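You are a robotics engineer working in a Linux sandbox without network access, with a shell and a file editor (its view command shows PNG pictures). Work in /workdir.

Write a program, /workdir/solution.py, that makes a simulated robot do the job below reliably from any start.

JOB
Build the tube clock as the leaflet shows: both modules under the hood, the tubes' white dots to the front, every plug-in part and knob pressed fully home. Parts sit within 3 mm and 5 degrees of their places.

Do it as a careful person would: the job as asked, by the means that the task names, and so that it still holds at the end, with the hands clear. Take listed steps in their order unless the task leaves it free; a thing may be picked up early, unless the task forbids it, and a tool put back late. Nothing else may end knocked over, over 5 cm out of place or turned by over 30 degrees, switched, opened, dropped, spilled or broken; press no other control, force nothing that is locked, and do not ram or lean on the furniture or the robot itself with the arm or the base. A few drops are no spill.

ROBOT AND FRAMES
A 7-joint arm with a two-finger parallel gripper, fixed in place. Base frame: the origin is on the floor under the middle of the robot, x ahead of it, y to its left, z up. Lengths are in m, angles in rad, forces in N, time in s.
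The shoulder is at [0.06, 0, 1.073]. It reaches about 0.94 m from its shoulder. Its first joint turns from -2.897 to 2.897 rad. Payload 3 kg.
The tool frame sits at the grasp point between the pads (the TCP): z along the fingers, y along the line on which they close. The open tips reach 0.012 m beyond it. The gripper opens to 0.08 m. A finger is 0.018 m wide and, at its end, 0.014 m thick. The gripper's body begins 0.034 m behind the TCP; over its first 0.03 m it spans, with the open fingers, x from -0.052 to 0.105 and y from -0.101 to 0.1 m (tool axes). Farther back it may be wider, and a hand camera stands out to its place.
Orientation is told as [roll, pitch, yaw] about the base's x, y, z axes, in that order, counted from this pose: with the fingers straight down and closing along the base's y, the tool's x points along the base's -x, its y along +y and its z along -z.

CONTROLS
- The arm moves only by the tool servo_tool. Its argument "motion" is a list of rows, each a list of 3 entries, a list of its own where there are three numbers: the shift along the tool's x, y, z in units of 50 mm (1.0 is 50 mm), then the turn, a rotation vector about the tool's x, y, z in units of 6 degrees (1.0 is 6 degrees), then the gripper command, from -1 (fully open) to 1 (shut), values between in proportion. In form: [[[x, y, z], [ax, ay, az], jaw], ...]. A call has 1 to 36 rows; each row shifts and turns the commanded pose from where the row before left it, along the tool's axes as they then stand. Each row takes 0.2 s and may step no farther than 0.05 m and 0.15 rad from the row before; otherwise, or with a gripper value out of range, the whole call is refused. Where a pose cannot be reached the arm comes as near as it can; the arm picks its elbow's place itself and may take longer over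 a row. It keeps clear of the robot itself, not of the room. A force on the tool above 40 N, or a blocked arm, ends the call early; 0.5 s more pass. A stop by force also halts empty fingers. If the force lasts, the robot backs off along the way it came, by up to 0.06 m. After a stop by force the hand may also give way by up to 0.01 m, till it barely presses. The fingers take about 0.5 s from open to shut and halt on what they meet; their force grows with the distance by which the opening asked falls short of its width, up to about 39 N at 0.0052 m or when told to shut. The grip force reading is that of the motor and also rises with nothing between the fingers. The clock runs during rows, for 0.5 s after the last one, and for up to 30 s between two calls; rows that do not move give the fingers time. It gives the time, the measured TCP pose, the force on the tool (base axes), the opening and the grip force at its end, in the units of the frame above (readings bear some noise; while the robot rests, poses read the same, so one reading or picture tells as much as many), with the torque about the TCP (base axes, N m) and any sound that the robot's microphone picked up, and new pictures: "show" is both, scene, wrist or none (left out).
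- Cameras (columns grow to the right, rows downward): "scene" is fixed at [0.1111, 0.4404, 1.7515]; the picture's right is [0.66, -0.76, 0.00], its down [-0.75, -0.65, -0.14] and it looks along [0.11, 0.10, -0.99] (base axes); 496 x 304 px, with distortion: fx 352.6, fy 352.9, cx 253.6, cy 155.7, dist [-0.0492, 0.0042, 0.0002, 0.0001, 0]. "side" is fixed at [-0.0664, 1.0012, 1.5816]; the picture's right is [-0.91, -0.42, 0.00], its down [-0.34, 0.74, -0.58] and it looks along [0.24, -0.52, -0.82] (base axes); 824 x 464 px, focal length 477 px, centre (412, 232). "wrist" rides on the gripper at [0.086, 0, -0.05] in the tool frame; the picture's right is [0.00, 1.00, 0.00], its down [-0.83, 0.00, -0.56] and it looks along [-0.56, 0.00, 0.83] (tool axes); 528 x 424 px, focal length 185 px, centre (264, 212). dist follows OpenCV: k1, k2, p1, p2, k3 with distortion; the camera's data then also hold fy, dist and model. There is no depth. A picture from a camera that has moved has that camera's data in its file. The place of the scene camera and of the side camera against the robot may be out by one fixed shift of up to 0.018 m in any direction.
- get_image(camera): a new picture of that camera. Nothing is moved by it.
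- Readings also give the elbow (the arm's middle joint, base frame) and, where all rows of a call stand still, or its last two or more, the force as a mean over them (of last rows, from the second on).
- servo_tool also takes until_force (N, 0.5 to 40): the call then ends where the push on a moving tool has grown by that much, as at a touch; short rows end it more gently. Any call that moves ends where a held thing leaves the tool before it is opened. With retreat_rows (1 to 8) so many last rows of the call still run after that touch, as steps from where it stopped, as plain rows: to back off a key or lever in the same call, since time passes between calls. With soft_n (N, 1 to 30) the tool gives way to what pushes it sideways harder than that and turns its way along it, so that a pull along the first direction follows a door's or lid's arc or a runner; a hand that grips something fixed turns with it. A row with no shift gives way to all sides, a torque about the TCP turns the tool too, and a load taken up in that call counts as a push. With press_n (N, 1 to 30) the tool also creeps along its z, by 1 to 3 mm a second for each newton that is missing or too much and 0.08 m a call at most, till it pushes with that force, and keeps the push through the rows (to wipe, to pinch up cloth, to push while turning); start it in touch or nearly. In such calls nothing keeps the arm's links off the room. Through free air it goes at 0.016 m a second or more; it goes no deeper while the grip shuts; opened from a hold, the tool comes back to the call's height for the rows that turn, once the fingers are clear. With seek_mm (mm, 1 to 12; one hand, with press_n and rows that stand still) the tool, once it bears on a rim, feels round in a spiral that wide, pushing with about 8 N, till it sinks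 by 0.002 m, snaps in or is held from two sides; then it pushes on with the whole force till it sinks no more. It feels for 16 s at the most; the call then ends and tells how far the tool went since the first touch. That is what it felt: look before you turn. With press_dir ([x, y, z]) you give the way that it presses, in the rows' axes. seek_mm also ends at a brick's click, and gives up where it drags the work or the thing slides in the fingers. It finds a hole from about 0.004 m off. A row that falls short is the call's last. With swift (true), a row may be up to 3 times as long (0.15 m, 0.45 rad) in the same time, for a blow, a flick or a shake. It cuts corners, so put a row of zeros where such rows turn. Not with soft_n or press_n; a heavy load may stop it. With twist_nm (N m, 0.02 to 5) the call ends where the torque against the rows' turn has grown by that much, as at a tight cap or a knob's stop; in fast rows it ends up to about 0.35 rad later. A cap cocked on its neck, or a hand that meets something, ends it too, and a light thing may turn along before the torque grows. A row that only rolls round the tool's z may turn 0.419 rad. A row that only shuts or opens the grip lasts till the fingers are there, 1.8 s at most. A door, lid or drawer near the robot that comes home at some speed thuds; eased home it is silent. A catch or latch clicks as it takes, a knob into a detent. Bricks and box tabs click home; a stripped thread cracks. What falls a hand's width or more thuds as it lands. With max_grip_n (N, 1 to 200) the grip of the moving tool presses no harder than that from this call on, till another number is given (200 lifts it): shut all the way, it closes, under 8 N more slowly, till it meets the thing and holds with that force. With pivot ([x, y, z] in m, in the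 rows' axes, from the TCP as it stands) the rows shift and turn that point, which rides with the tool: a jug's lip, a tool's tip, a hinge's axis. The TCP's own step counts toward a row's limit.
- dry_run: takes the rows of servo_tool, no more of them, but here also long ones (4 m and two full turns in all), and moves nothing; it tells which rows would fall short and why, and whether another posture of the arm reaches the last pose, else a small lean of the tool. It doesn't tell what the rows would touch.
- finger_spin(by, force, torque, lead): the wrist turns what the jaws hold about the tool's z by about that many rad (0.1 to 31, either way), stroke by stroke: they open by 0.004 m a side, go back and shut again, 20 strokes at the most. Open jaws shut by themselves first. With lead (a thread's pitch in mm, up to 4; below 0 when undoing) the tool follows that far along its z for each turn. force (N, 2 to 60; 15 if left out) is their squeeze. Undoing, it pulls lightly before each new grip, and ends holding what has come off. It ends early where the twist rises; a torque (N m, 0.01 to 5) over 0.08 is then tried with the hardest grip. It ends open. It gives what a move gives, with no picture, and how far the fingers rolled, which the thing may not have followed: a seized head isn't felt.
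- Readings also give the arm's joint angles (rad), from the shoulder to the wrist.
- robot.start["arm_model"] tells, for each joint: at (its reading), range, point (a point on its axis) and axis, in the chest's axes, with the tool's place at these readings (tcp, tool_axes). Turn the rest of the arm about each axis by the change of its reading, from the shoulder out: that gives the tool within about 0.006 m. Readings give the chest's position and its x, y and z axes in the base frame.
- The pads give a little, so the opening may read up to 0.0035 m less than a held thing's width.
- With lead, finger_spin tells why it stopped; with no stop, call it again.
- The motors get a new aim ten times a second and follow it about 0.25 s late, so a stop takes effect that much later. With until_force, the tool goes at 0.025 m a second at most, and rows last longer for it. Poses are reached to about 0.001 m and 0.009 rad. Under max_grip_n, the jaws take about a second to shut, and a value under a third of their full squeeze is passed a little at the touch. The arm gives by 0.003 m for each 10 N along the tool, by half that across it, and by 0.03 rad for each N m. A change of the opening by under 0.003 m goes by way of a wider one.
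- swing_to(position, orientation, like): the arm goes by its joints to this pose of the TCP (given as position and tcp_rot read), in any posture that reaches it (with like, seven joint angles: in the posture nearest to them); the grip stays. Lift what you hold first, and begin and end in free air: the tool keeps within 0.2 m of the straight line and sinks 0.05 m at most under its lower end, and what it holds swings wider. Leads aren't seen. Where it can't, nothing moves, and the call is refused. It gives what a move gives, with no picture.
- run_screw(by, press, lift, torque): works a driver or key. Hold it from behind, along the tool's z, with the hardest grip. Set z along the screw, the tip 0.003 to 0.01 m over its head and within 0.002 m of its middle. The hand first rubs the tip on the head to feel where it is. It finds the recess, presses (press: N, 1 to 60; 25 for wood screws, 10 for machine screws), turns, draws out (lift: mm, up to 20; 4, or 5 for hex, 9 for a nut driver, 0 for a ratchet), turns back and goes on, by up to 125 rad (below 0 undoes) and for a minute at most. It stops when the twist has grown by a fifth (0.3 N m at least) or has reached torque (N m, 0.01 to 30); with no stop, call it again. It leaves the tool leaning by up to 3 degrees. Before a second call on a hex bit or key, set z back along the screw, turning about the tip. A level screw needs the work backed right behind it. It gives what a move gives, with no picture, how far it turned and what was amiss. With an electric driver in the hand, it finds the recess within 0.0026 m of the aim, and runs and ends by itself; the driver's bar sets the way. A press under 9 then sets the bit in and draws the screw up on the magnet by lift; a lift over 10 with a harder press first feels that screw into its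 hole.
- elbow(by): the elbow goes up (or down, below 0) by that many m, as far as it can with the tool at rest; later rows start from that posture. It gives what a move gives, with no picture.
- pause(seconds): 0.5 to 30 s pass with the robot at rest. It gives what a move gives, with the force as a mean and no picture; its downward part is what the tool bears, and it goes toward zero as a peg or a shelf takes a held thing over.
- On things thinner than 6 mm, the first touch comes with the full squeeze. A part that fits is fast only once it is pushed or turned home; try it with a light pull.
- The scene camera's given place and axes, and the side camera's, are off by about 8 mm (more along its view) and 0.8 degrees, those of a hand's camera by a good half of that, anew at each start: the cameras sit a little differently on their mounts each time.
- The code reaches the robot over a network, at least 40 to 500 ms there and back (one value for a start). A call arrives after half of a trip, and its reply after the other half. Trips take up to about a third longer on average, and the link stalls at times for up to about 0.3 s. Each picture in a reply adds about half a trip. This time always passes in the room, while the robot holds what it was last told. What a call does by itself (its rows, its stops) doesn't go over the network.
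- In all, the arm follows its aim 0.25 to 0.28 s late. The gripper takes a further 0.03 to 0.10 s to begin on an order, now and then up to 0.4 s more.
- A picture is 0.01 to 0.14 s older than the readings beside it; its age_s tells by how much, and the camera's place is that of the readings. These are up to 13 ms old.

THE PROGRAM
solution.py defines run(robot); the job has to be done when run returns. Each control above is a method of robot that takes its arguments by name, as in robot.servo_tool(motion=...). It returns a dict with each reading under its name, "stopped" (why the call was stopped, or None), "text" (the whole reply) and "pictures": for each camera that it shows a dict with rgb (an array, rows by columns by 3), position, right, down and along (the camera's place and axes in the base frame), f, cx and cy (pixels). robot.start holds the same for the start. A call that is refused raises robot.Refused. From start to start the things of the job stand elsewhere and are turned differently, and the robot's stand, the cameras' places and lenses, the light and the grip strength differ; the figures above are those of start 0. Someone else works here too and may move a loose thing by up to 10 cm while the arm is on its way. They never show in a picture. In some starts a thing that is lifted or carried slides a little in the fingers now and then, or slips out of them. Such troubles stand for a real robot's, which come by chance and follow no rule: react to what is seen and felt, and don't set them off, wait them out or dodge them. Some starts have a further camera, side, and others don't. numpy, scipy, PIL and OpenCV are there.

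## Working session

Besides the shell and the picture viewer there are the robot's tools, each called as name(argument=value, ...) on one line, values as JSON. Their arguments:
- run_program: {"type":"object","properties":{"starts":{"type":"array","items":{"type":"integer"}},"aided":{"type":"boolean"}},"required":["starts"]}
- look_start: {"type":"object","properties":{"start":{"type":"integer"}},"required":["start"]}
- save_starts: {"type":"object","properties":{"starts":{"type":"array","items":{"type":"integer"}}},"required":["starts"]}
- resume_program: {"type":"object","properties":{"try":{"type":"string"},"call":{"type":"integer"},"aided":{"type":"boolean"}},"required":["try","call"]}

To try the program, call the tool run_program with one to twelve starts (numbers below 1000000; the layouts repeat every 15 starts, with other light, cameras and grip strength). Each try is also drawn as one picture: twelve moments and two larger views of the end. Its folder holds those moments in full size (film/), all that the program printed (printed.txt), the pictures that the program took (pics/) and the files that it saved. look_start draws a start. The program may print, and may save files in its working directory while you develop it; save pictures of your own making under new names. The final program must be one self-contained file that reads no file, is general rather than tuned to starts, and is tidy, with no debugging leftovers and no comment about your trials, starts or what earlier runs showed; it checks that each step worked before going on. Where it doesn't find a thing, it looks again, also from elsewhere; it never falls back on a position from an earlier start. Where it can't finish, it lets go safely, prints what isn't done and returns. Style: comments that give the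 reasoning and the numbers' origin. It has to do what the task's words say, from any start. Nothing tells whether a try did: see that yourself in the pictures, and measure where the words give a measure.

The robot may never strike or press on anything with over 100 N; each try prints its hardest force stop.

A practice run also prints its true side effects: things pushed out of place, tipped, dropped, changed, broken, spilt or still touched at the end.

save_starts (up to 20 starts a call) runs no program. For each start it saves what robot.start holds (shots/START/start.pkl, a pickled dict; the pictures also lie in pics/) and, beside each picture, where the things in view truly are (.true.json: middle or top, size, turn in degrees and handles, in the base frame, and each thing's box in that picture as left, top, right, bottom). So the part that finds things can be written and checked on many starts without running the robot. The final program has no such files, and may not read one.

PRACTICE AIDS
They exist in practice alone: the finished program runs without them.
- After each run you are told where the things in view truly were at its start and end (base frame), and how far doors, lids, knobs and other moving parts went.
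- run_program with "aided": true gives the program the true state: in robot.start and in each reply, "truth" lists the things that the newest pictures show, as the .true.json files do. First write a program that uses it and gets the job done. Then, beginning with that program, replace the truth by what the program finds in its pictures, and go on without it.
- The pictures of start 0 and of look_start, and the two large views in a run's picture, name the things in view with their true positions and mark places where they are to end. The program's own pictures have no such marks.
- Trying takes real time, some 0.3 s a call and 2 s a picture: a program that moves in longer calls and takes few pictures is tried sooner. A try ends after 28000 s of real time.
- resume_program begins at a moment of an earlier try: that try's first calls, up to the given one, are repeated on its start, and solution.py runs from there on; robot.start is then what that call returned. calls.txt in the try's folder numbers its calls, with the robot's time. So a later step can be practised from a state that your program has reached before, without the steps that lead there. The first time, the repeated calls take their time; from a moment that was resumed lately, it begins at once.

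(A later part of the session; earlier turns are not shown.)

```bash
cd /workdir && ls && wc -l src/*.py && cat build.sh
```

```text
__pycache__
build.sh
dev
pics
runs
shots
solution.py
src
start0
summ.py
   10 src/00_head.py
  185 src/10_geometry.py
  185 src/20_models.py
  347 src/30_vision.py
  166 src/40_arm.py
  180 src/50_bench.py
  254 src/60_eyes.py
  207 src/70_plans.py
  157 src/80_hands.py
  134 src/90_job.py
 1825 total
#!/bin/bash
# ./build.sh [extra dev files]  -> solution.py
cd /workdir; cat src/*.py "$@" > solution.py; python3 -m py_compile solution.py && wc -l solution.py
```

```bash
cd /workdir && cat src/00_head.py src/10_geometry.py src/20_models.py
```

```text
"""Build the tube clock."""

import copy
import functools
import itertools

import cv2
import numpy as np
from scipy.spatial import ConvexHull
from scipy.spatial.transform import Rotation

# ---------------------------------------------------------------------------
# Geometry. Lengths are in mm, poses are 4 x 4 matrices.
# ---------------------------------------------------------------------------

UP = np.array([0.0, 0.0, 1.0])


def pose(rotation=None, place=(0, 0, 0)):
    matrix = np.eye(4)
    if rotation is not None:
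        matrix[:3, :3] = rotation
    matrix[:3, 3] = place
    return matrix


def shift(x, y, z):
    return pose(place=(x, y, z))


def turn(axis, degrees):
    return twist([0, 0, 0] + [degrees * (axis == name) for name in "xyz"])


def twist(six):
    """The pose of a shift (mm) and a rotation vector (degrees)."""
    return pose(cv2.Rodrigues(np.radians(np.asarray(six[3:], float)))[0], six[:3])


def untwist(matrix):
    return np.r_[matrix[:3, 3], Rotation.from_matrix(matrix[:3, :3]).as_rotvec(degrees=True)]


def inverse(matrix):
    return pose(matrix[:3, :3].T, -matrix[:3, :3].T @ matrix[:3, 3])


def apply(matrix, points):
    return np.asarray(points, float) @ matrix[:3, :3].T + matrix[:3, 3]


def moved(matrix, offset):
    """A pose shifted along the axes of the frame that it is given in."""
    return pose(matrix[:3, :3], matrix[:3, 3] + offset)


def apart(first, second):
    """Distance (mm) and angle (degrees) between two poses."""
    six = untwist(inverse(first) @ second)
    return np.linalg.norm(six[:3]), np.linalg.norm(six[3:])


def blend(first, second, share):
    return first @ twist(untwist(inverse(first) @ second) * share)


def unit(vectors):
    return vectors / np.maximum(np.linalg.norm(vectors, axis=-1, keepdims=True), 1e-9)


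def heading(vector):
    return np.degrees(np.arctan2(vector[1], vector[0]))


def lean(matrix):
    """Degrees between a pose's z and straight up."""
    return np.degrees(np.arccos(np.clip(matrix[2, 2], -1, 1)))


class Solid:
    """The convex hull of some points, in one paint."""

    def __init__(self, points, paint):
        self.points = np.asarray(points, float)
        self.paint = paint
        hull = ConvexHull(self.points)
        same = np.abs(hull.equations[:, None] - hull.equations[None]).max(axis=2) < 1e-4
        first, face = np.unique(same.argmax(axis=1), return_inverse=True)
        self.normals, self.offsets = hull.equations[first, :3], hull.equations[first, 3]
        self.triangles, self.triangle_faces, self.area = hull.simplices, face, hull.area
        edges = [(*np.delete(hull.simplices[i], k), face[i], face[j])
                 for i, others in enumerate(hull.neighbors) for k, j in enumerate(others)
                 if face[i] < face[j]]
        self.edges = np.array(edges)
        self.middle = (self.points.min(axis=0) + self.points.max(axis=0)) / 2
        self.radius = np.linalg.norm(self.points - self.middle, axis=1).max()

    def cast(self, origin, rays):
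        """Where unit rays enter (inf for a miss), and by which face."""
        height = self.normals @ origin + self.offsets
        slope = rays @ self.normals.T
        crossing = -height / np.where(np.abs(slope) < 1e-9, 1e-9, slope)
        entries = np.where(slope <= -1e-9, crossing, -np.inf)
        leaves = np.where(slope > -1e-9, crossing, np.inf).min(axis=1)
        enters = entries.max(axis=1)
        return np.where((enters < leaves) & (enters > 0), enters, np.inf), entries.argmax(axis=1)

    def distance(self, points):
        """Height over the nearest face plane: below 0 inside, a little short near corners."""
        return (points @ self.normals.T + self.offsets).max(axis=-1)

    def surface(self, spacing):
        """Points spread evenly over the faces, with their normals."""
        a, b, c = self.points[self.triangles].transpose(1, 0, 2)
        area = np.cumsum(np.linalg.norm(np.cross(b - a, c - a), axis=1) / 2)
        index = np.arange(max(12, int(self.area / spacing ** 2))) + 0.5
        which = np.searchsorted(area, index / len(index) * area[-1])
        # Multiples of the plastic number's powers fill a square without clumps.
        s, t = np.sqrt(index * 0.754878 % 1)[:, None], (index * 0.569840 % 1)[:, None]
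        points = a[which] * (1 - s) + s * (b[which] * (1 - t) + c[which] * t)
        return points, self.normals[self.triangle_faces[which]]


def box(xs, ys, zs, paint=None):
    """A box between bounds; a single number is a size about zero."""
    xs, ys, zs = ((-s / 2, s / 2) if np.isscalar(s) else s for s in (xs, ys, zs))
    return Solid([(x, y, z) for x in xs for y in ys for z in zs], paint)


def lathe(profile, paint=None, at=(0, 0), sides=24):
    """A round body about z from (radius, height) pairs."""
    angle = np.arange(sides) * 2 * np.pi / sides
    # Corners stand a little out, so that the polygon's mean radius is the one asked for.
    grow = 2 / (1 + np.cos(np.pi / sides))
    return Solid([(at[0] + grow * r * np.cos(a), at[1] + grow * r * np.sin(a), z)
                  for r, z in profile for a in angle], paint)


def rod(radius, low, high, paint=None, at=(0, 0), sides=24):
    return lathe([(radius, low), (radius, high)], paint, at, sides)


def ball(radius, height, paint):
    angle = np.radians([-75, -45, -15, 15, 45, 75])
    return lathe(list(zip(radius * np.cos(angle), height + radius * np.sin(angle))), paint, sides=12)


class Shape:
    """Solids that move as one."""

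    def __init__(self, *solids):
        self.solids = solids
        self.points = np.vstack([s.points for s in solids])
        self.middle = (self.points.min(axis=0) + self.points.max(axis=0)) / 2
        self.radius = np.linalg.norm(self.points - self.middle, axis=1).max()
        self.ends = np.vstack([s.points[s.edges[:, :2]] for s in solids])
        self.sides = np.vstack([s.normals[s.edges[:, 2:]] for s in solids])
        self.owner = np.concatenate([np.full(len(s.edges), i) for i, s in enumerate(solids)])

    def cast(self, origin, rays):
        """Depth, solid number and normal of what unit rays meet first."""
        depth = np.full(len(rays), np.inf)
        number, normal = np.full(len(rays), -1), np.zeros((len(rays), 3))
        for i, solid in enumerate(self.solids):
            near = passing(origin, rays, solid.middle, solid.radius)
            if len(near):
                reach, face = solid.cast(origin, rays[near])
                first = reach < depth[near]
                near = near[first]
                depth[near], number[near], normal[near] = reach[first], i, solid.normals[face[first]]
        return depth, number, normal

    def distance(self, points):
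        return np.min([s.distance(points) for s in self.solids], axis=0)

    def surface(self, spacing):
        """Points on the outside, with their normals, solid numbers and areas."""
        found = []
        for i, solid in enumerate(self.solids):
            points, normals = solid.surface(spacing)
            outside = self.distance(points + 0.05 * normals) > 0
            count = outside.sum()
            found.append((points[outside], normals[outside], np.full(count, i), np.full(count, solid.area / len(points))))
        return tuple(np.concatenate(column) for column in zip(*found))

    def seams(self, spacing):
        """Points along the sharp edges."""
        sharp = (self.sides[:, 0] * self.sides[:, 1]).sum(axis=1) < 0.8
        return np.vstack([np.linspace(a, b, int(np.linalg.norm(b - a) / spacing) + 2) for a, b in self.ends[sharp]])


def passing(origin, rays, middle, radius):
    """The numbers of the rays whose lines go through a sphere."""
    offset = middle - origin
    return np.flatnonzero(offset @ offset - (rays @ offset) ** 2 < radius ** 2)

# ---------------------------------------------------------------------------
# The kit: sizes and colours of its pieces. x is to the right, y to the back.
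# A plug-in part counts from the middle of its peg's end.
# ---------------------------------------------------------------------------

# Colours (sRGB) of faces that look up, and of those that look sideways.
PAINTS = {
    "mat": ((99, 125, 144), (82, 72, 53)),
    "table": ((83, 99, 94), (83, 99, 94)),
    "wood": ((103, 85, 75), (46, 39, 34)),
    "circuit": ((50, 90, 64), (26, 45, 30)),
    "black": ((36, 37, 39), (22, 24, 25)),
    "hole": ((36, 40, 38), (36, 40, 38)),
    "steel": ((186, 189, 191), (70, 78, 74)),
    "cream": ((233, 229, 210), (122, 122, 113)),
    "paper": ((190, 188, 180), (160, 160, 158)),
    "blue": ((45, 80, 165), (14, 40, 85)),
    "purple": ((105, 58, 160), (46, 28, 78)),
    "yellow": ((230, 202, 84), (119, 101, 37)),
    "white": ((240, 243, 241), (156, 161, 160)),
    "brass": ((215, 170, 60), (56, 53, 22)),
    "brown": ((54, 48, 47), (33, 28, 28)),
    "anode": ((58, 58, 55), (49, 49, 45)),
    "mica": ((190, 188, 173), (121, 118, 108)),
    "orange": ((215, 110, 65), (140, 62, 40)),
}
PAINT_NUMBER = {name: number for number, name in enumerate(PAINTS)}
PAINT_TOP, PAINT_SIDE = np.array(list(PAINTS.values()), np.float32).transpose(1, 0, 2)

# 200 directions spread evenly over the sphere, a golden angle apart.
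SIDES = np.array([(np.sqrt(1 - z * z) * np.cos(2.39996 * i), np.sqrt(1 - z * z) * np.sin(2.39996 * i), z)
                  for i, z in enumerate(np.linspace(-0.995, 0.995, 200))])


class Kind:
    """What a piece looks like; unseen adds solids, such as glass, that only take up room.

    A broad piece is too large to be covered with points, so corners are tested against it instead.
    """

    def __init__(self, name, looks, unseen=(), broad=False):
        self.name, self.broad = name, broad
        self.looks, self.body = Shape(*looks), Shape(*looks, *unseen)
        self.paints = np.array([PAINT_NUMBER.get(solid.paint, -1) for solid in looks])

    def dots(self):
        """Points on the body, closer together on its edges, to test for collisions."""
        spacing = 15 if self.broad else 4
        return np.vstack([self.body.surface(spacing)[0], self.body.seams(spacing * 0.75)])

    @functools.lru_cache
    def skin(self, count):
        """About so many points on what is seen: places, normals, paint numbers, and areas from all SIDES.

        From a side where the piece hides a point behind another of its solids, the point's area is 0.
        """
        area = sum(solid.area for solid in self.looks.solids)
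        surface = self.looks.surface(np.sqrt(area / count))
        points, normals, solids, areas = (column[self.paints[surface[2]] >= 0] for column in surface)
        shown = []
        for eye in self.body.middle + SIDES * 8 * self.body.radius:
            depth, first, _ = self.looks.cast(eye, unit(points - eye))
            shown.append((first == solids) | (depth > np.linalg.norm(points - eye, axis=1) - 0.5))
        return points, normals, self.paints[solids], areas * shown


class Part(Kind):
    """A piece that is picked up.

    mark is the middle of its most telling colour. pinches lists where the pads may hold it:
    middle, direction of closing, width, and a cost for the less good ones. It slides by stroke
    into its place. fold is the turn after which it looks and fits the same: 0 for any turn.
    """

    def __init__(self, name, looks, mark, pinches, stroke, fold=360, unseen=()):
        super().__init__(name, looks, unseen)
        self.mark_paint, self.mark = PAINT_NUMBER[mark[0]], np.array(mark[1], float)
        self.pinches, self.stroke, self.fold = pinches, stroke, fold
        self.hull = Solid(self.body.points[ConvexHull(self.body.points).vertices], None)
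        # A slender part falls over unless it is set down quite upright.
        size = np.ptp(self.body.points, axis=0)
        self.slender = size[2] > 2 * size[0]


class Thing:
    def __init__(self, kind, place):
        self.kind, self.pose = kind, place
        self.oriented = True  # false for a tube whose dot has not been seen
        self.doubted = False  # true while it is being handled, and its place has to be seen again

    @property
    def middle(self):
        return apply(self.pose, self.kind.body.middle)


def block(at, size, heights, paint):
    return box(*((a - s / 2, a + s / 2) for a, s in zip(at, size)), heights, paint)


def peg(back, front, depth):
    """Pegs are 8 mm long; those that fit only one way round are wider at the back."""
    return Solid([(side * width / 2, y, z) for width, y in ((back, depth / 2), (front, -depth / 2))
                  for side in (-1, 1) for z in (0, 8)], "black")


def all_round(middle, width, cost):
    """Pinches across a round body, every 15 degrees."""
    return [(middle, (np.cos(a), np.sin(a), 0), width, cost) for a in np.radians(np.arange(0, 180, 15))]


ALONG_X, ALONG_Y, ALONG_Z = np.eye(3)
TUBE_SOCKETS, MODULE_SOCKETS, SHAFTS = (-72, 72, -34, 34), {"blue": -112, "purple": 112}, (-144, 144)
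MODULE_HOLDERS = {"blue": (225, -85), "purple": (-225, -85)}

TABLE = Kind("table", [box(1100, (-168, 550), (-30, -10), "table")], [box(1600, (-300, 800), (-60, -10))], broad=True)
MAT = Kind("mat", [box(720, 300, (-10, 0), "mat")], broad=True)
# No loose part stands higher than a tube in its holder; the hand crosses the table above that.
HEADROOM = Kind("headroom", [box(1200, (-280, 300), (-10, 70))], broad=True)
HOLDERS = Kind("holders", [block((x, 70), (19.6, 11.6), (0, 10), "black") for x in (-300, -230, 230, 300)]
               + [block(at, (21, 11.6), (0, 10), "black") for at in MODULE_HOLDERS.values()]
               + [block((-230, -6), (10, 8), (0, 10), "black")])
LEAFLET = Kind("leaflet", [box(420, 193, (0, 3), "paper"),
                           Solid([(x, y + t, z) for x in (-210, 210) for t in (0, 4)
                                  for y, z in ((-96.5, 3), (52, 264))], "paper")], broad=True)
BASE = Kind("base", [box(344, 90, (2, 22), "wood"), box(306, 46, (22, 24.2), "circuit"),
                     box(10, 8, (24, 54.5), "black")]
            + [block((x, 0), (19, 11), (24, 54.5), "black") for x in TUBE_SOCKETS]
            + [block((x, 0), (21, 11), (24, 33), paint) for paint, x in MODULE_SOCKETS.items()]
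            + [block((x, 13.5), (18, 7), (24, 27), "black") for x in (-53, 53)]
            + [block((x, 0), (12, 12), (24, 31), "steel") for x in SHAFTS]
            + [rod(3, 31, 66, "steel", (x, 0), 12) for x in SHAFTS])

HOOD = Part("hood",
            [box(320, 58, (0, 32), "cream"), box(11, 9.5, (31, 32.1), "hole")]
            + [block((x, 0), (19.6, 11.6), (31, 32.1), "hole") for x in TUBE_SOCKETS]
            + [rod(3.7, 31, 32.1, "hole", (x, 0), 12) for x in SHAFTS],
            mark=("cream", (0, 0, 32)), stroke=14,
            pinches=[((x, 0, 24), ALONG_Y, 58, abs(x) / 10) for x in (0, -20, 20, -45, 45)])
BOARD_PINCHES = [((0, 4, 15), ALONG_X, 26, 1), ((0, 0, 11), ALONG_X, 26, 8), ((0, 0, 11), ALONG_Y, 36, 10)]
STRIPE = box(24.7, (-17, -13), (10, 11.2), "white")
BLUE = Part("blue module",
            [peg(16, 12, 6), box(26, 36, (8, 11), "blue"), STRIPE,
             box(24.7, (-6.7, 16.7), (11, 21), "blue"), box(11.5, (-6.8, 16.8), (11, 21.1), "yellow")],
            mark=("blue", (0, 3, 14)), stroke=8,
            pinches=[((0, 5, 16), ALONG_Y, 24, 0)] + BOARD_PINCHES)
PURPLE = Part("purple module",
              [peg(16, 12, 6), box(26, 36, (8, 11), "purple"), STRIPE,
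               rod(12.5, 11, 19, "purple", (0, 4)), rod(10, 19, 20, "white", (0, 4))],
              mark=("purple", (0, 2, 12)), stroke=8,
              pinches=all_round((0, 4, 15.5), 25, 0) + BOARD_PINCHES)
DOT = Kind("white dot", [box(4.6, (-12.3, -11), (11.3, 15.9), "white"), rod(12, 8, 18)])
TUBE = Part("number tube",
            [peg(14.4, 10, 6), lathe([(12, 8), (12, 17.6), (10.3, 19)], "brown"), DOT.looks.solids[0],
             rod(7.8, 27, 55.7, "anode"), rod(8.1, 55.7, 56.3, "mica")],
            unseen=[lathe([(10, 19), (10, 59), (7.5, 65), (2, 68)])], mark=("anode", (0, 0, 41)), stroke=8,
            pinches=all_round((0, 0, 45), 20, 0) + all_round((0, 0, 52), 20, 1) + all_round((0, 0, 34), 20, 2)
            + [((0, 0, 34), ALONG_Z, 68, 15)])
LAMP = Part("colon lamp",
            [peg(6, 6, 4), lathe([(8, 8), (8, 17.5), (6.5, 19)], "brown"),
             ball(3, 33.6, "orange"), ball(3, 46.9, "orange")],
            unseen=[lathe([(6.5, 19), (6.5, 53), (4.5, 57), (1, 58)])], mark=("brown", (0, 0, 13)), stroke=8, fold=180,
            pinches=all_round((0, 0, 42), 13, 0) + all_round((0, 0, 48), 13, 1) + all_round((0, 0, 32), 13, 2)
            + [((0, 0, 29), ALONG_Z, 58, 15)])
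BORE = Kind("bore", [rod(3, -0.1, 1, "hole", sides=12), rod(10.3, 0, 16)])
KNOB = Part("knob", [rod(10.3, 0, 16, "brass"), BORE.looks.solids[0]],
            mark=("brass", (0, 0, 8)), stroke=10, fold=0, pinches=all_round((0, 0, 8), 21, 0))
KIT = {HOOD: 1, BLUE: 1, PURPLE: 1, KNOB: 2, LAMP: 1, TUBE: 4}  # the most telling colours first

# The leaflet's steps in order: each kind of part with its places on the base.
STEPS = [(BLUE, [shift(MODULE_SOCKETS["blue"], 0, 25)]), (PURPLE, [shift(MODULE_SOCKETS["purple"], 0, 25)]),
         (HOOD, [shift(0, 0, 22)]), (LAMP, [shift(0, 0, 46)]),
         (TUBE, [shift(x, 0, 46) for x in TUBE_SOCKETS]), (KNOB, [shift(x, 0, 56) for x in SHAFTS])]
HOLDER_OF = {BLUE: shift(*MODULE_HOLDERS["blue"], 2), PURPLE: shift(*MODULE_HOLDERS["purple"], 2)}

# The hand in the tool's frame. Behind the fingers all is 3 mm larger than the gripper's given spans.
FINGER = Kind("finger", [Solid([(x, y, z) for z, half, thick in ((12, 9, 15), (-36, 10.5, 27))
                                for x in (-half, half) for y in (0, thick)], None)])
PALM = Kind("palm", [box(70, 208, (-110, -31))],
            unseen=[box((-55, 108), 52, (-75, -31)), rod(62, -270, -100, sides=12)])


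def hand(tool, gap):
    return [Thing(PALM, tool)] + [Thing(FINGER, tool @ turn("z", side) @ shift(0, gap / 2, 0)) for side in (0, 180)]
```

```bash
cd /workdir && cat src/30_vision.py
```

```text
# ---------------------------------------------------------------------------
# Vision: pictures are compared with what the models would look like.
# ---------------------------------------------------------------------------

RANDOM = np.random.default_rng(0)


def camera_pose(picture):
    left, _, right = np.linalg.svd(np.c_[picture["right"], picture["down"], picture["along"]])
    return pose(left @ right, np.asarray(picture["position"]) * 1000)


class View:
    """One picture with its camera; hand holds the gripper's pieces that are in the way."""

    def __init__(self, picture, tool=None, hand=()):
        self.focal = np.array([picture["f"], picture.get("fy", picture["f"])])
        # The given centre counts from the picture's corner, array indices from a pixel's middle.
        self.centre = np.array([picture["cx"], picture["cy"]]) - 0.5
        self.rgb = picture["rgb"].astype(np.float32)
        if "dist" in picture:
            self.rgb = cv2.undistort(self.rgb, self.lens, np.array(picture["dist"], float))
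        self.size = np.array(self.rgb.shape[1::-1])
        self.pose = camera_pose(picture)
        self.tool, self.hand = tool, list(hand)
        self.gain = np.full(3, 0.85, np.float32)

    @property
    def eye(self):
        return self.pose[:3, 3]

    @property
    def lens(self):
        return np.array([[self.focal[0], 0, self.centre[0]], [0, self.focal[1], self.centre[1]], [0, 0, 1]])

    def about(self, point, reach):
        """The piece of the picture that shows the space within reach of a point."""
        corners = self.project(point + np.array(list(itertools.product((-reach, reach), repeat=3))))
        low = np.clip(corners.min(axis=0), 0, self.size - 4).astype(int)
        high = np.clip(corners.max(axis=0), low + 4, self.size).astype(int)
        piece = copy.copy(self)
        piece.rgb, piece.size, piece.centre = self.rgb[low[1]:high[1], low[0]:high[0]], high - low, self.centre - low
        return piece

    def project(self, points):
        local = (points - self.eye) @ self.pose[:3, :3]
        return local[..., :2] / np.maximum(local[..., 2:], 1.0) * self.focal + self.centre

    def rays(self, pixels):
        flat = (pixels - self.centre) / self.focal
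        return unit(np.c_[flat, np.ones(len(flat))]) @ self.pose[:3, :3].T

    def contains(self, pixels, border=2):
        return ((pixels >= border) & (pixels <= self.size - 1 - border)).all(axis=-1)

    def grid(self, step):
        return np.stack(np.meshgrid(*(np.arange(step / 2 - 0.5, n, step) for n in self.size)), axis=-1)

    def sample(self, pixels):
        x, y = np.moveaxis(pixels.astype(np.float32), -1, 0)
        return cv2.remap(self.rgb, x, y, cv2.INTER_LINEAR, borderMode=cv2.BORDER_REPLICATE)

    def trace(self, pixels, things):
        """Depth, thing number, solid number, paint number and normal at some pixels."""
        rays = self.rays(pixels)
        depth, normal = np.full(len(rays), np.inf), np.zeros((len(rays), 3))
        owner, solid, paint = np.full((3, len(rays)), -1)
        for i, thing in enumerate(list(things) + self.hand):
            shape, rotation = thing.kind.looks, thing.pose[:3, :3]
            near = passing(self.eye, rays, apply(thing.pose, shape.middle), shape.radius)
            if len(near):
                reach, number, facing = shape.cast(apply(inverse(thing.pose), self.eye), rays[near] @ rotation)
                first = reach < depth[near]
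                near = near[first]
                depth[near], owner[near], solid[near] = reach[first], i, number[first]
                paint[near] = thing.kind.paints[number[first]]
                normal[near] = facing[first] @ rotation.T
        return depth, owner, solid, paint, normal

    def balance(self, things):
        """Take the light's colour and the exposure from the mat and the table."""
        grid = self.grid(12).reshape(-1, 2)
        paint, normal = self.trace(grid, things)[3:]
        seen = self.sample(grid[None])[0]
        for names in (["mat"], ["mat", "table"]):
            plain = np.isin(paint, [PAINT_NUMBER[name] for name in names]) & (normal[:, 2] > 0.9)
            if plain.sum() >= 40:
                self.gain = np.median(seen[plain] / shade(paint[plain], normal[plain]), axis=0)
                return


def shade(paint, normal):
    """The colour of paints on faces with these normals. The light comes from above."""
    up = np.clip(normal[..., 2:], -0.5, 1)
    return PAINT_SIDE[paint] + (PAINT_TOP[paint] - PAINT_SIDE[paint]) * up


class Evidence:
    """For each pixel of a view: how much better a paint explains it than the known things do."""

    def __init__(self, view, things):
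        self.view = view
        step = 2 if view.size.prod() > 40000 else 1  # every other pixel does for a large picture
        grid = view.grid(step)
        depth, _, _, paint, normal = view.trace(grid.reshape(-1, 2), things)

        def full(values):
            image = values.reshape(*grid.shape[:2], -1).astype(np.float32)
            return cv2.resize(image, None, fx=step, fy=step)[:view.size[1], :view.size[0]]

        self.depth = full(np.minimum(depth, 5000))
        self.seen = self.tone(cv2.GaussianBlur(view.rgb, (0, 0), 0.6))
        # Shadows darken what is known by much more than anything brightens it.
        odd = self.mismatch(self.tone(full(shade(paint, normal)) * view.gain), 0.6, 0.25)
        self.odd = np.where(full(paint < 0) > 0, 0.5, odd)
        # The leaflet's print has all colours, so it speaks for nothing.
        self.free, self.fits = 1 - full(paint == PAINT_NUMBER["paper"]), {}
        for thing in things:
            if thing.kind in KIT and thing.kind is not HOOD:
                self.explain(thing)

    def tone(self, colour):
        """Logarithms make light a sum; the offset keeps grain in dark colours from counting much."""
        return np.log(np.minimum(colour, 255) + 20 * self.view.gain).astype(np.float32)

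    def mismatch(self, expected, darker, brighter):
        """0 for the expected colour, near 1 for one that is off in hue or by more than the light's leeway."""
        change = self.seen - expected
        light = change.mean(axis=2)
        # Sheen and shade change a strong colour's hue more than a grey's.
        hue = change.var(axis=2) / (0.055 + 0.3 * expected.std(axis=-1)) ** 2
        return 1 - np.exp(-hue - np.square(np.square(light / np.where(light < 0, darker, brighter))))

    def favour(self, paint):
        if paint not in self.fits:
            shades = self.tone(np.linspace(PAINT_SIDE[paint], PAINT_TOP[paint], 3) * self.view.gain)
            self.fits[paint] = np.min([self.mismatch(tone, 0.45, 0.45) for tone in shades], axis=0)
        # A pixel that is not the background's speaks for a part even where its paint is off.
        return (self.odd * 1.15 - 0.15 - self.fits[paint] * 0.85) * self.free

    def explain(self, thing):
        """Keep the pixels of a thing that has been found from speaking for another."""
        corners = self.view.project(apply(thing.pose, thing.kind.body.points))
        if np.ptp(corners, axis=0).max() < 300:  # else it is beside or behind the camera
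            cv2.fillConvexPoly(self.free, cv2.convexHull(np.round(corners).astype(np.int32)), 0)

    def locate(self, scaled):
        """Pixel numbers of points given as column, row and 1, times depth; and whether they are in sight."""
        depth = np.maximum(scaled[2], 1)
        x, y = scaled[0] / depth, scaled[1] / depth
        width, height = self.view.size
        inside = (x > 0) & (x < width - 1) & (y > 0) & (y < height - 1) & (depth > 20)
        index = np.where(inside, np.rint(y) * width + np.rint(x), 0).astype(np.int32)
        stretch = 1 + ((x - self.view.centre[0]) ** 2 + (y - self.view.centre[1]) ** 2) / self.view.focal[0] ** 2
        return index, inside & (depth * np.sqrt(stretch) < self.depth.ravel()[index] + 4)

    @property
    def projection(self):
        return self.view.lens @ inverse(self.view.pose)[:3]


class Scorer:
    """Rates poses of one kind of thing by the colours that its surface would cover in the pictures."""

    def __init__(self, kind, evidences, count=200):
        points, self.normals, paints, self.areas = kind.skin(count)
        self.kind, self.evidences, self.small = kind, evidences, kind.body.radius < 50
        self.points = np.c_[points, np.ones(len(points))].T.astype(np.float32)
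        self.heights = (points * self.normals).sum(axis=1)
        used, self.layer = np.unique(paints, return_inverse=True)
        self.favours = [np.array([evidence.favour(paint).ravel() for paint in used]) for evidence in evidences]

    def rate(self, poses):
        """For each pose, the area that speaks for it less that against it, and the area in sight.

        Areas count as large as they show: in mm2 at a distance of 150 mm.
        """
        merit, sight = np.zeros((2, len(poses)))
        for evidence, favour in zip(self.evidences, self.favours):
            eye = np.einsum("nij,ni->nj", poses[:, :3, :3], evidence.view.eye - poses[:, :3, 3])
            distance = np.linalg.norm(eye - self.kind.body.middle, axis=1)[:, None]
            facing = (eye @ self.normals.T - self.heights) / distance * (150 / distance if self.small else 1) ** 2
            index, seen = evidence.locate((evidence.projection @ poses).astype(np.float32).swapaxes(0, 1) @ self.points)
            side = ((eye - self.kind.body.middle) @ SIDES.T).argmax(axis=1)
            area = np.maximum(facing, 0) * self.areas[side] * seen
            merit += (area * favour[self.layer, index]).sum(axis=1)
            sight += area.sum(axis=1)
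        return merit, sight

    def quality(self, place):
        """Near 1 where the thing is, near -1 where it is not, near 0 out of sight."""
        merit, sight = self.rate(place[None])
        return merit[0] / (sight[0] + 50)

    def climb(self, poses, spread, axes=np.eye(3), rounds=14, keep=60, budget=720, mend=lambda poses: poses):
        """The best pose. Each of the best guesses is varied by itself; fewer stay in from round to round.

        spread gives the first variation as shifts (mm) and turns (degrees) along the axes.
        mend makes impossible poses possible.
        """
        poses = mend(poses)
        middle, merits = self.kind.body.middle, self.rate(poses)[0]
        for scale, count in zip(np.geomspace(1, 0.15, rounds), np.geomspace(keep, 3, rounds).astype(int)):
            best = np.argsort(-merits)[:count]
            poses, merits, brood = poses[best], merits[best], budget // count
            young = np.repeat(poses, brood, axis=0)
            # Varying only some of the six numbers at a time succeeds more often.
            change = RANDOM.normal(size=(len(young), 6)) * (RANDOM.random((len(young), 6)) < 0.6) * spread * scale
            centres = young[:, :3, :3] @ middle + young[:, :3, 3] + change[:, :3] @ axes.T
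            turns = Rotation.from_rotvec(change[:, 3:] @ axes.T, degrees=True).as_matrix() @ young[:, :3, :3]
            young = mend(poses_at(turns, middle, centres))
            rated = self.rate(young)[0]
            heirs = rated.reshape(-1, brood).argmax(axis=1) + np.arange(len(poses)) * brood
            better = rated[heirs] > merits
            poses[better], merits[better] = young[heirs[better]], rated[heirs[better]]
        return poses[merits.argmax()]


def poses_at(rotations, point=np.zeros(3), places=0):
    """Poses with these rotations that bring a point of the thing to these places."""
    poses = np.tile(np.eye(4), (len(rotations), 1, 1))
    poses[:, :3, :3], poses[:, :3, 3] = rotations, places - rotations @ point
    return poses


def yaws(degrees):
    return Rotation.from_rotvec(np.outer(degrees, UP), degrees=True).as_matrix()


def resting(kind, count):
    """Random orientations of a part: a third upright, a third on a face of its hull, a third anyhow."""
    hull, third = kind.hull, count // 3
    normals = hull.surface(1.5)[1]
    down = np.vstack([np.tile(-UP, (third, 1)), normals[RANDOM.integers(len(normals), size=third)],
                      unit(RANDOM.normal(size=(count - 2 * third, 3)))])
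    axis = unit(np.cross(down, -UP) + [1e-6, 0, 0])
    tipped = Rotation.from_rotvec(axis * np.arccos(np.clip(-down[:, 2:], -1, 1))).as_matrix()
    return yaws(RANDOM.uniform(0, 360, count)) @ tipped


class Edges:
    """Points on a thing's visible edges, and where one picture shows each of them."""

    def __init__(self, view, thing, things, reach):
        self.view, self.thing = view, thing
        self.spread(things)
        self.target, self.weight = np.zeros((0, 2)), np.zeros(0)
        if len(self.points):
            self.search(reach)

    def spread(self, things):
        """Choose the points: on outlines and creases, unhidden, with unlike colours on their sides."""
        view, thing, shape = self.view, self.thing, self.thing.kind.looks
        facing = np.einsum("eki,ei->ek", shape.sides,
                           apply(inverse(thing.pose), view.eye) - shape.ends[:, 0]) > 0
        crease = (shape.sides[:, 0] * shape.sides[:, 1]).sum(axis=1) < 0.8
        drawn = (facing[:, 0] != facing[:, 1]) | (facing.all(axis=1) & crease)
        ends, owner = shape.ends[drawn], shape.owner[drawn]
        length = np.linalg.norm(ends[:, 1] - ends[:, 0], axis=1)
        distance = np.linalg.norm(apply(thing.pose, ends.mean(axis=1)) - view.eye, axis=1)
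        # A point every 2 pixels, but no more than 60 on one edge.
        count = np.minimum(length * view.focal[0] / np.maximum(distance, 60) / 2, 60)
        mark = np.arange(0.5, count.sum())
        edge = np.searchsorted(np.cumsum(count), mark)
        share = (np.cumsum(count)[edge] - mark) / count[edge]
        along = unit(ends[edge, 1] - ends[edge, 0])
        points = ends[edge, 0] + along * (share * length[edge])[:, None]
        pixels = view.project(apply(thing.pose, points))
        tangent = view.project(apply(thing.pose, points + 0.2 * along)) - pixels
        keep = view.contains(pixels, 5) & (np.linalg.norm(tangent, axis=1) > 0.02)
        points, pixels, owner = points[keep], pixels[keep], owner[edge][keep]
        across = unit(tangent[keep]) @ np.array([[0, 1], [-1, 0]])

        steps = np.array([-1.4, -0.15, 0.15, 1.4])
        probes = pixels[:, None] + steps[:, None] * across[:, None]
        depth, hit, solid, paint, normal = (column.reshape(len(points), 4, *column.shape[1:])
                                            for column in view.trace(probes.reshape(-1, 2), things))
        own = (hit == things.index(thing)) & (solid == owner[:, None])
        own &= np.abs(depth - np.linalg.norm(apply(thing.pose, points) - view.eye, axis=1)[:, None]) < 4
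        colour = np.minimum(shade(paint, normal) * view.gain, 255)
        step = colour[:, 2] - colour[:, 1]
        wide = colour[:, 3] - colour[:, 0]
        # Where a second edge lies within a pixel and a half, the two blur into one.
        alone = np.linalg.norm(wide - step, axis=1) < 0.6 * np.linalg.norm(step, axis=1)
        keep = (own[:, 1:3].any(axis=1) & alone & (paint >= 0).all(axis=1) & (hit < len(things)).all(axis=1)
                & (np.linalg.norm(step, axis=1) > 14 * view.gain.mean()))
        self.points, self.pixels, self.across = points[keep], pixels[keep], across[keep]
        self.step, self.owner = step[keep], owner[keep]

    def search(self, reach):
        """Look across each edge, reach pixels either way, for the expected change of colour."""
        offsets = np.arange(-reach - 1.5, reach + 1.75, 0.5)
        line = self.pixels[:, None] + offsets[:, None] * self.across[:, None]
        beside = 0.8 * self.across[:, None, ::-1] * [1, -1]
        profile = sum(self.view.sample(line + k * beside) for k in (-1, 0, 1)) / 3
        change = profile[:, 4:] - profile[:, :-4]
        offsets = offsets[2:-2]
        rise = (change * unit(self.step)[:, None]).sum(axis=2)
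        likeness = np.clip(rise / (np.linalg.norm(change, axis=2) + 3), 0, 1)
        expected = np.linalg.norm(self.step, axis=1)
        inner = rise[:, 1:-1]
        peak = (inner >= rise[:, :-2]) & (inner > rise[:, 2:])
        merit = (np.minimum(inner, 1.2 * expected[:, None]) * likeness[:, 1:-1] ** 2 * peak
                 * np.exp(-0.5 * (offsets[1:-1] / reach) ** 2))
        best, rows = merit.argmax(axis=1) + 1, np.arange(len(merit))
        before, top, after = (rise[rows, best + k] for k in (-1, 0, 1))
        vertex = 0.25 * (before - after) / np.minimum(before - 2 * top + after, -1e-6)
        self.target = self.pixels + (offsets[best] + np.clip(vertex, -0.25, 0.25))[:, None] * self.across
        found = merit.max(axis=1) > np.maximum(0.15 * expected, 5)
        # Grain moves a faint edge more than a strong one.
        self.weight = found / (0.25 + 5 / np.maximum(top, 1))

    def misfit(self):
        """Pixels from the model's edges, as they lie now, to those seen."""
        return ((self.view.project(apply(self.thing.pose, self.points)) - self.target) * self.across).sum(axis=1)


def adjust(views, subjects, things, place, spread, reaches):
    """Find the numbers at which place(numbers) makes the subjects' edges match the pictures.

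    spread is how far each number is believed to be from zero beforehand. Gives the numbers
    and the share of the edge points that are found within a pixel.
    """
    spread = np.asarray(spread, float)
    numbers = np.zeros(len(spread))
    for reach in reaches:
        place(numbers)
        edges = [Edges(view, subject, things, reach) for view in views for subject in subjects]
        # Neighbouring points share their errors; about four of them count as one.
        weight = np.concatenate([e.weight for e in edges]) / 2
        if np.count_nonzero(weight) < 8:
            return numbers, 0.0

        def misfit(trial):
            place(trial)
            return np.concatenate([e.misfit() for e in edges])

        error = misfit(numbers)
        slope = np.array([misfit(numbers + 0.01 * row) - error for row in np.eye(len(spread))]).T / 0.01
        change = np.zeros(len(spread))
        for tolerance in np.geomspace(reach, max(1.0, reach / 4), 5):
            trust = weight ** 2 / (1 + ((error + slope @ change) / tolerance) ** 2) ** 2
            change = -np.linalg.solve((slope.T * trust) @ slope + np.diag(spread ** -2),
                                      (slope.T * trust) @ error + numbers / spread ** 2)
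        numbers = numbers + change
    return numbers, float(np.mean((np.abs(misfit(numbers)) < 1) & (weight > 0)))
```

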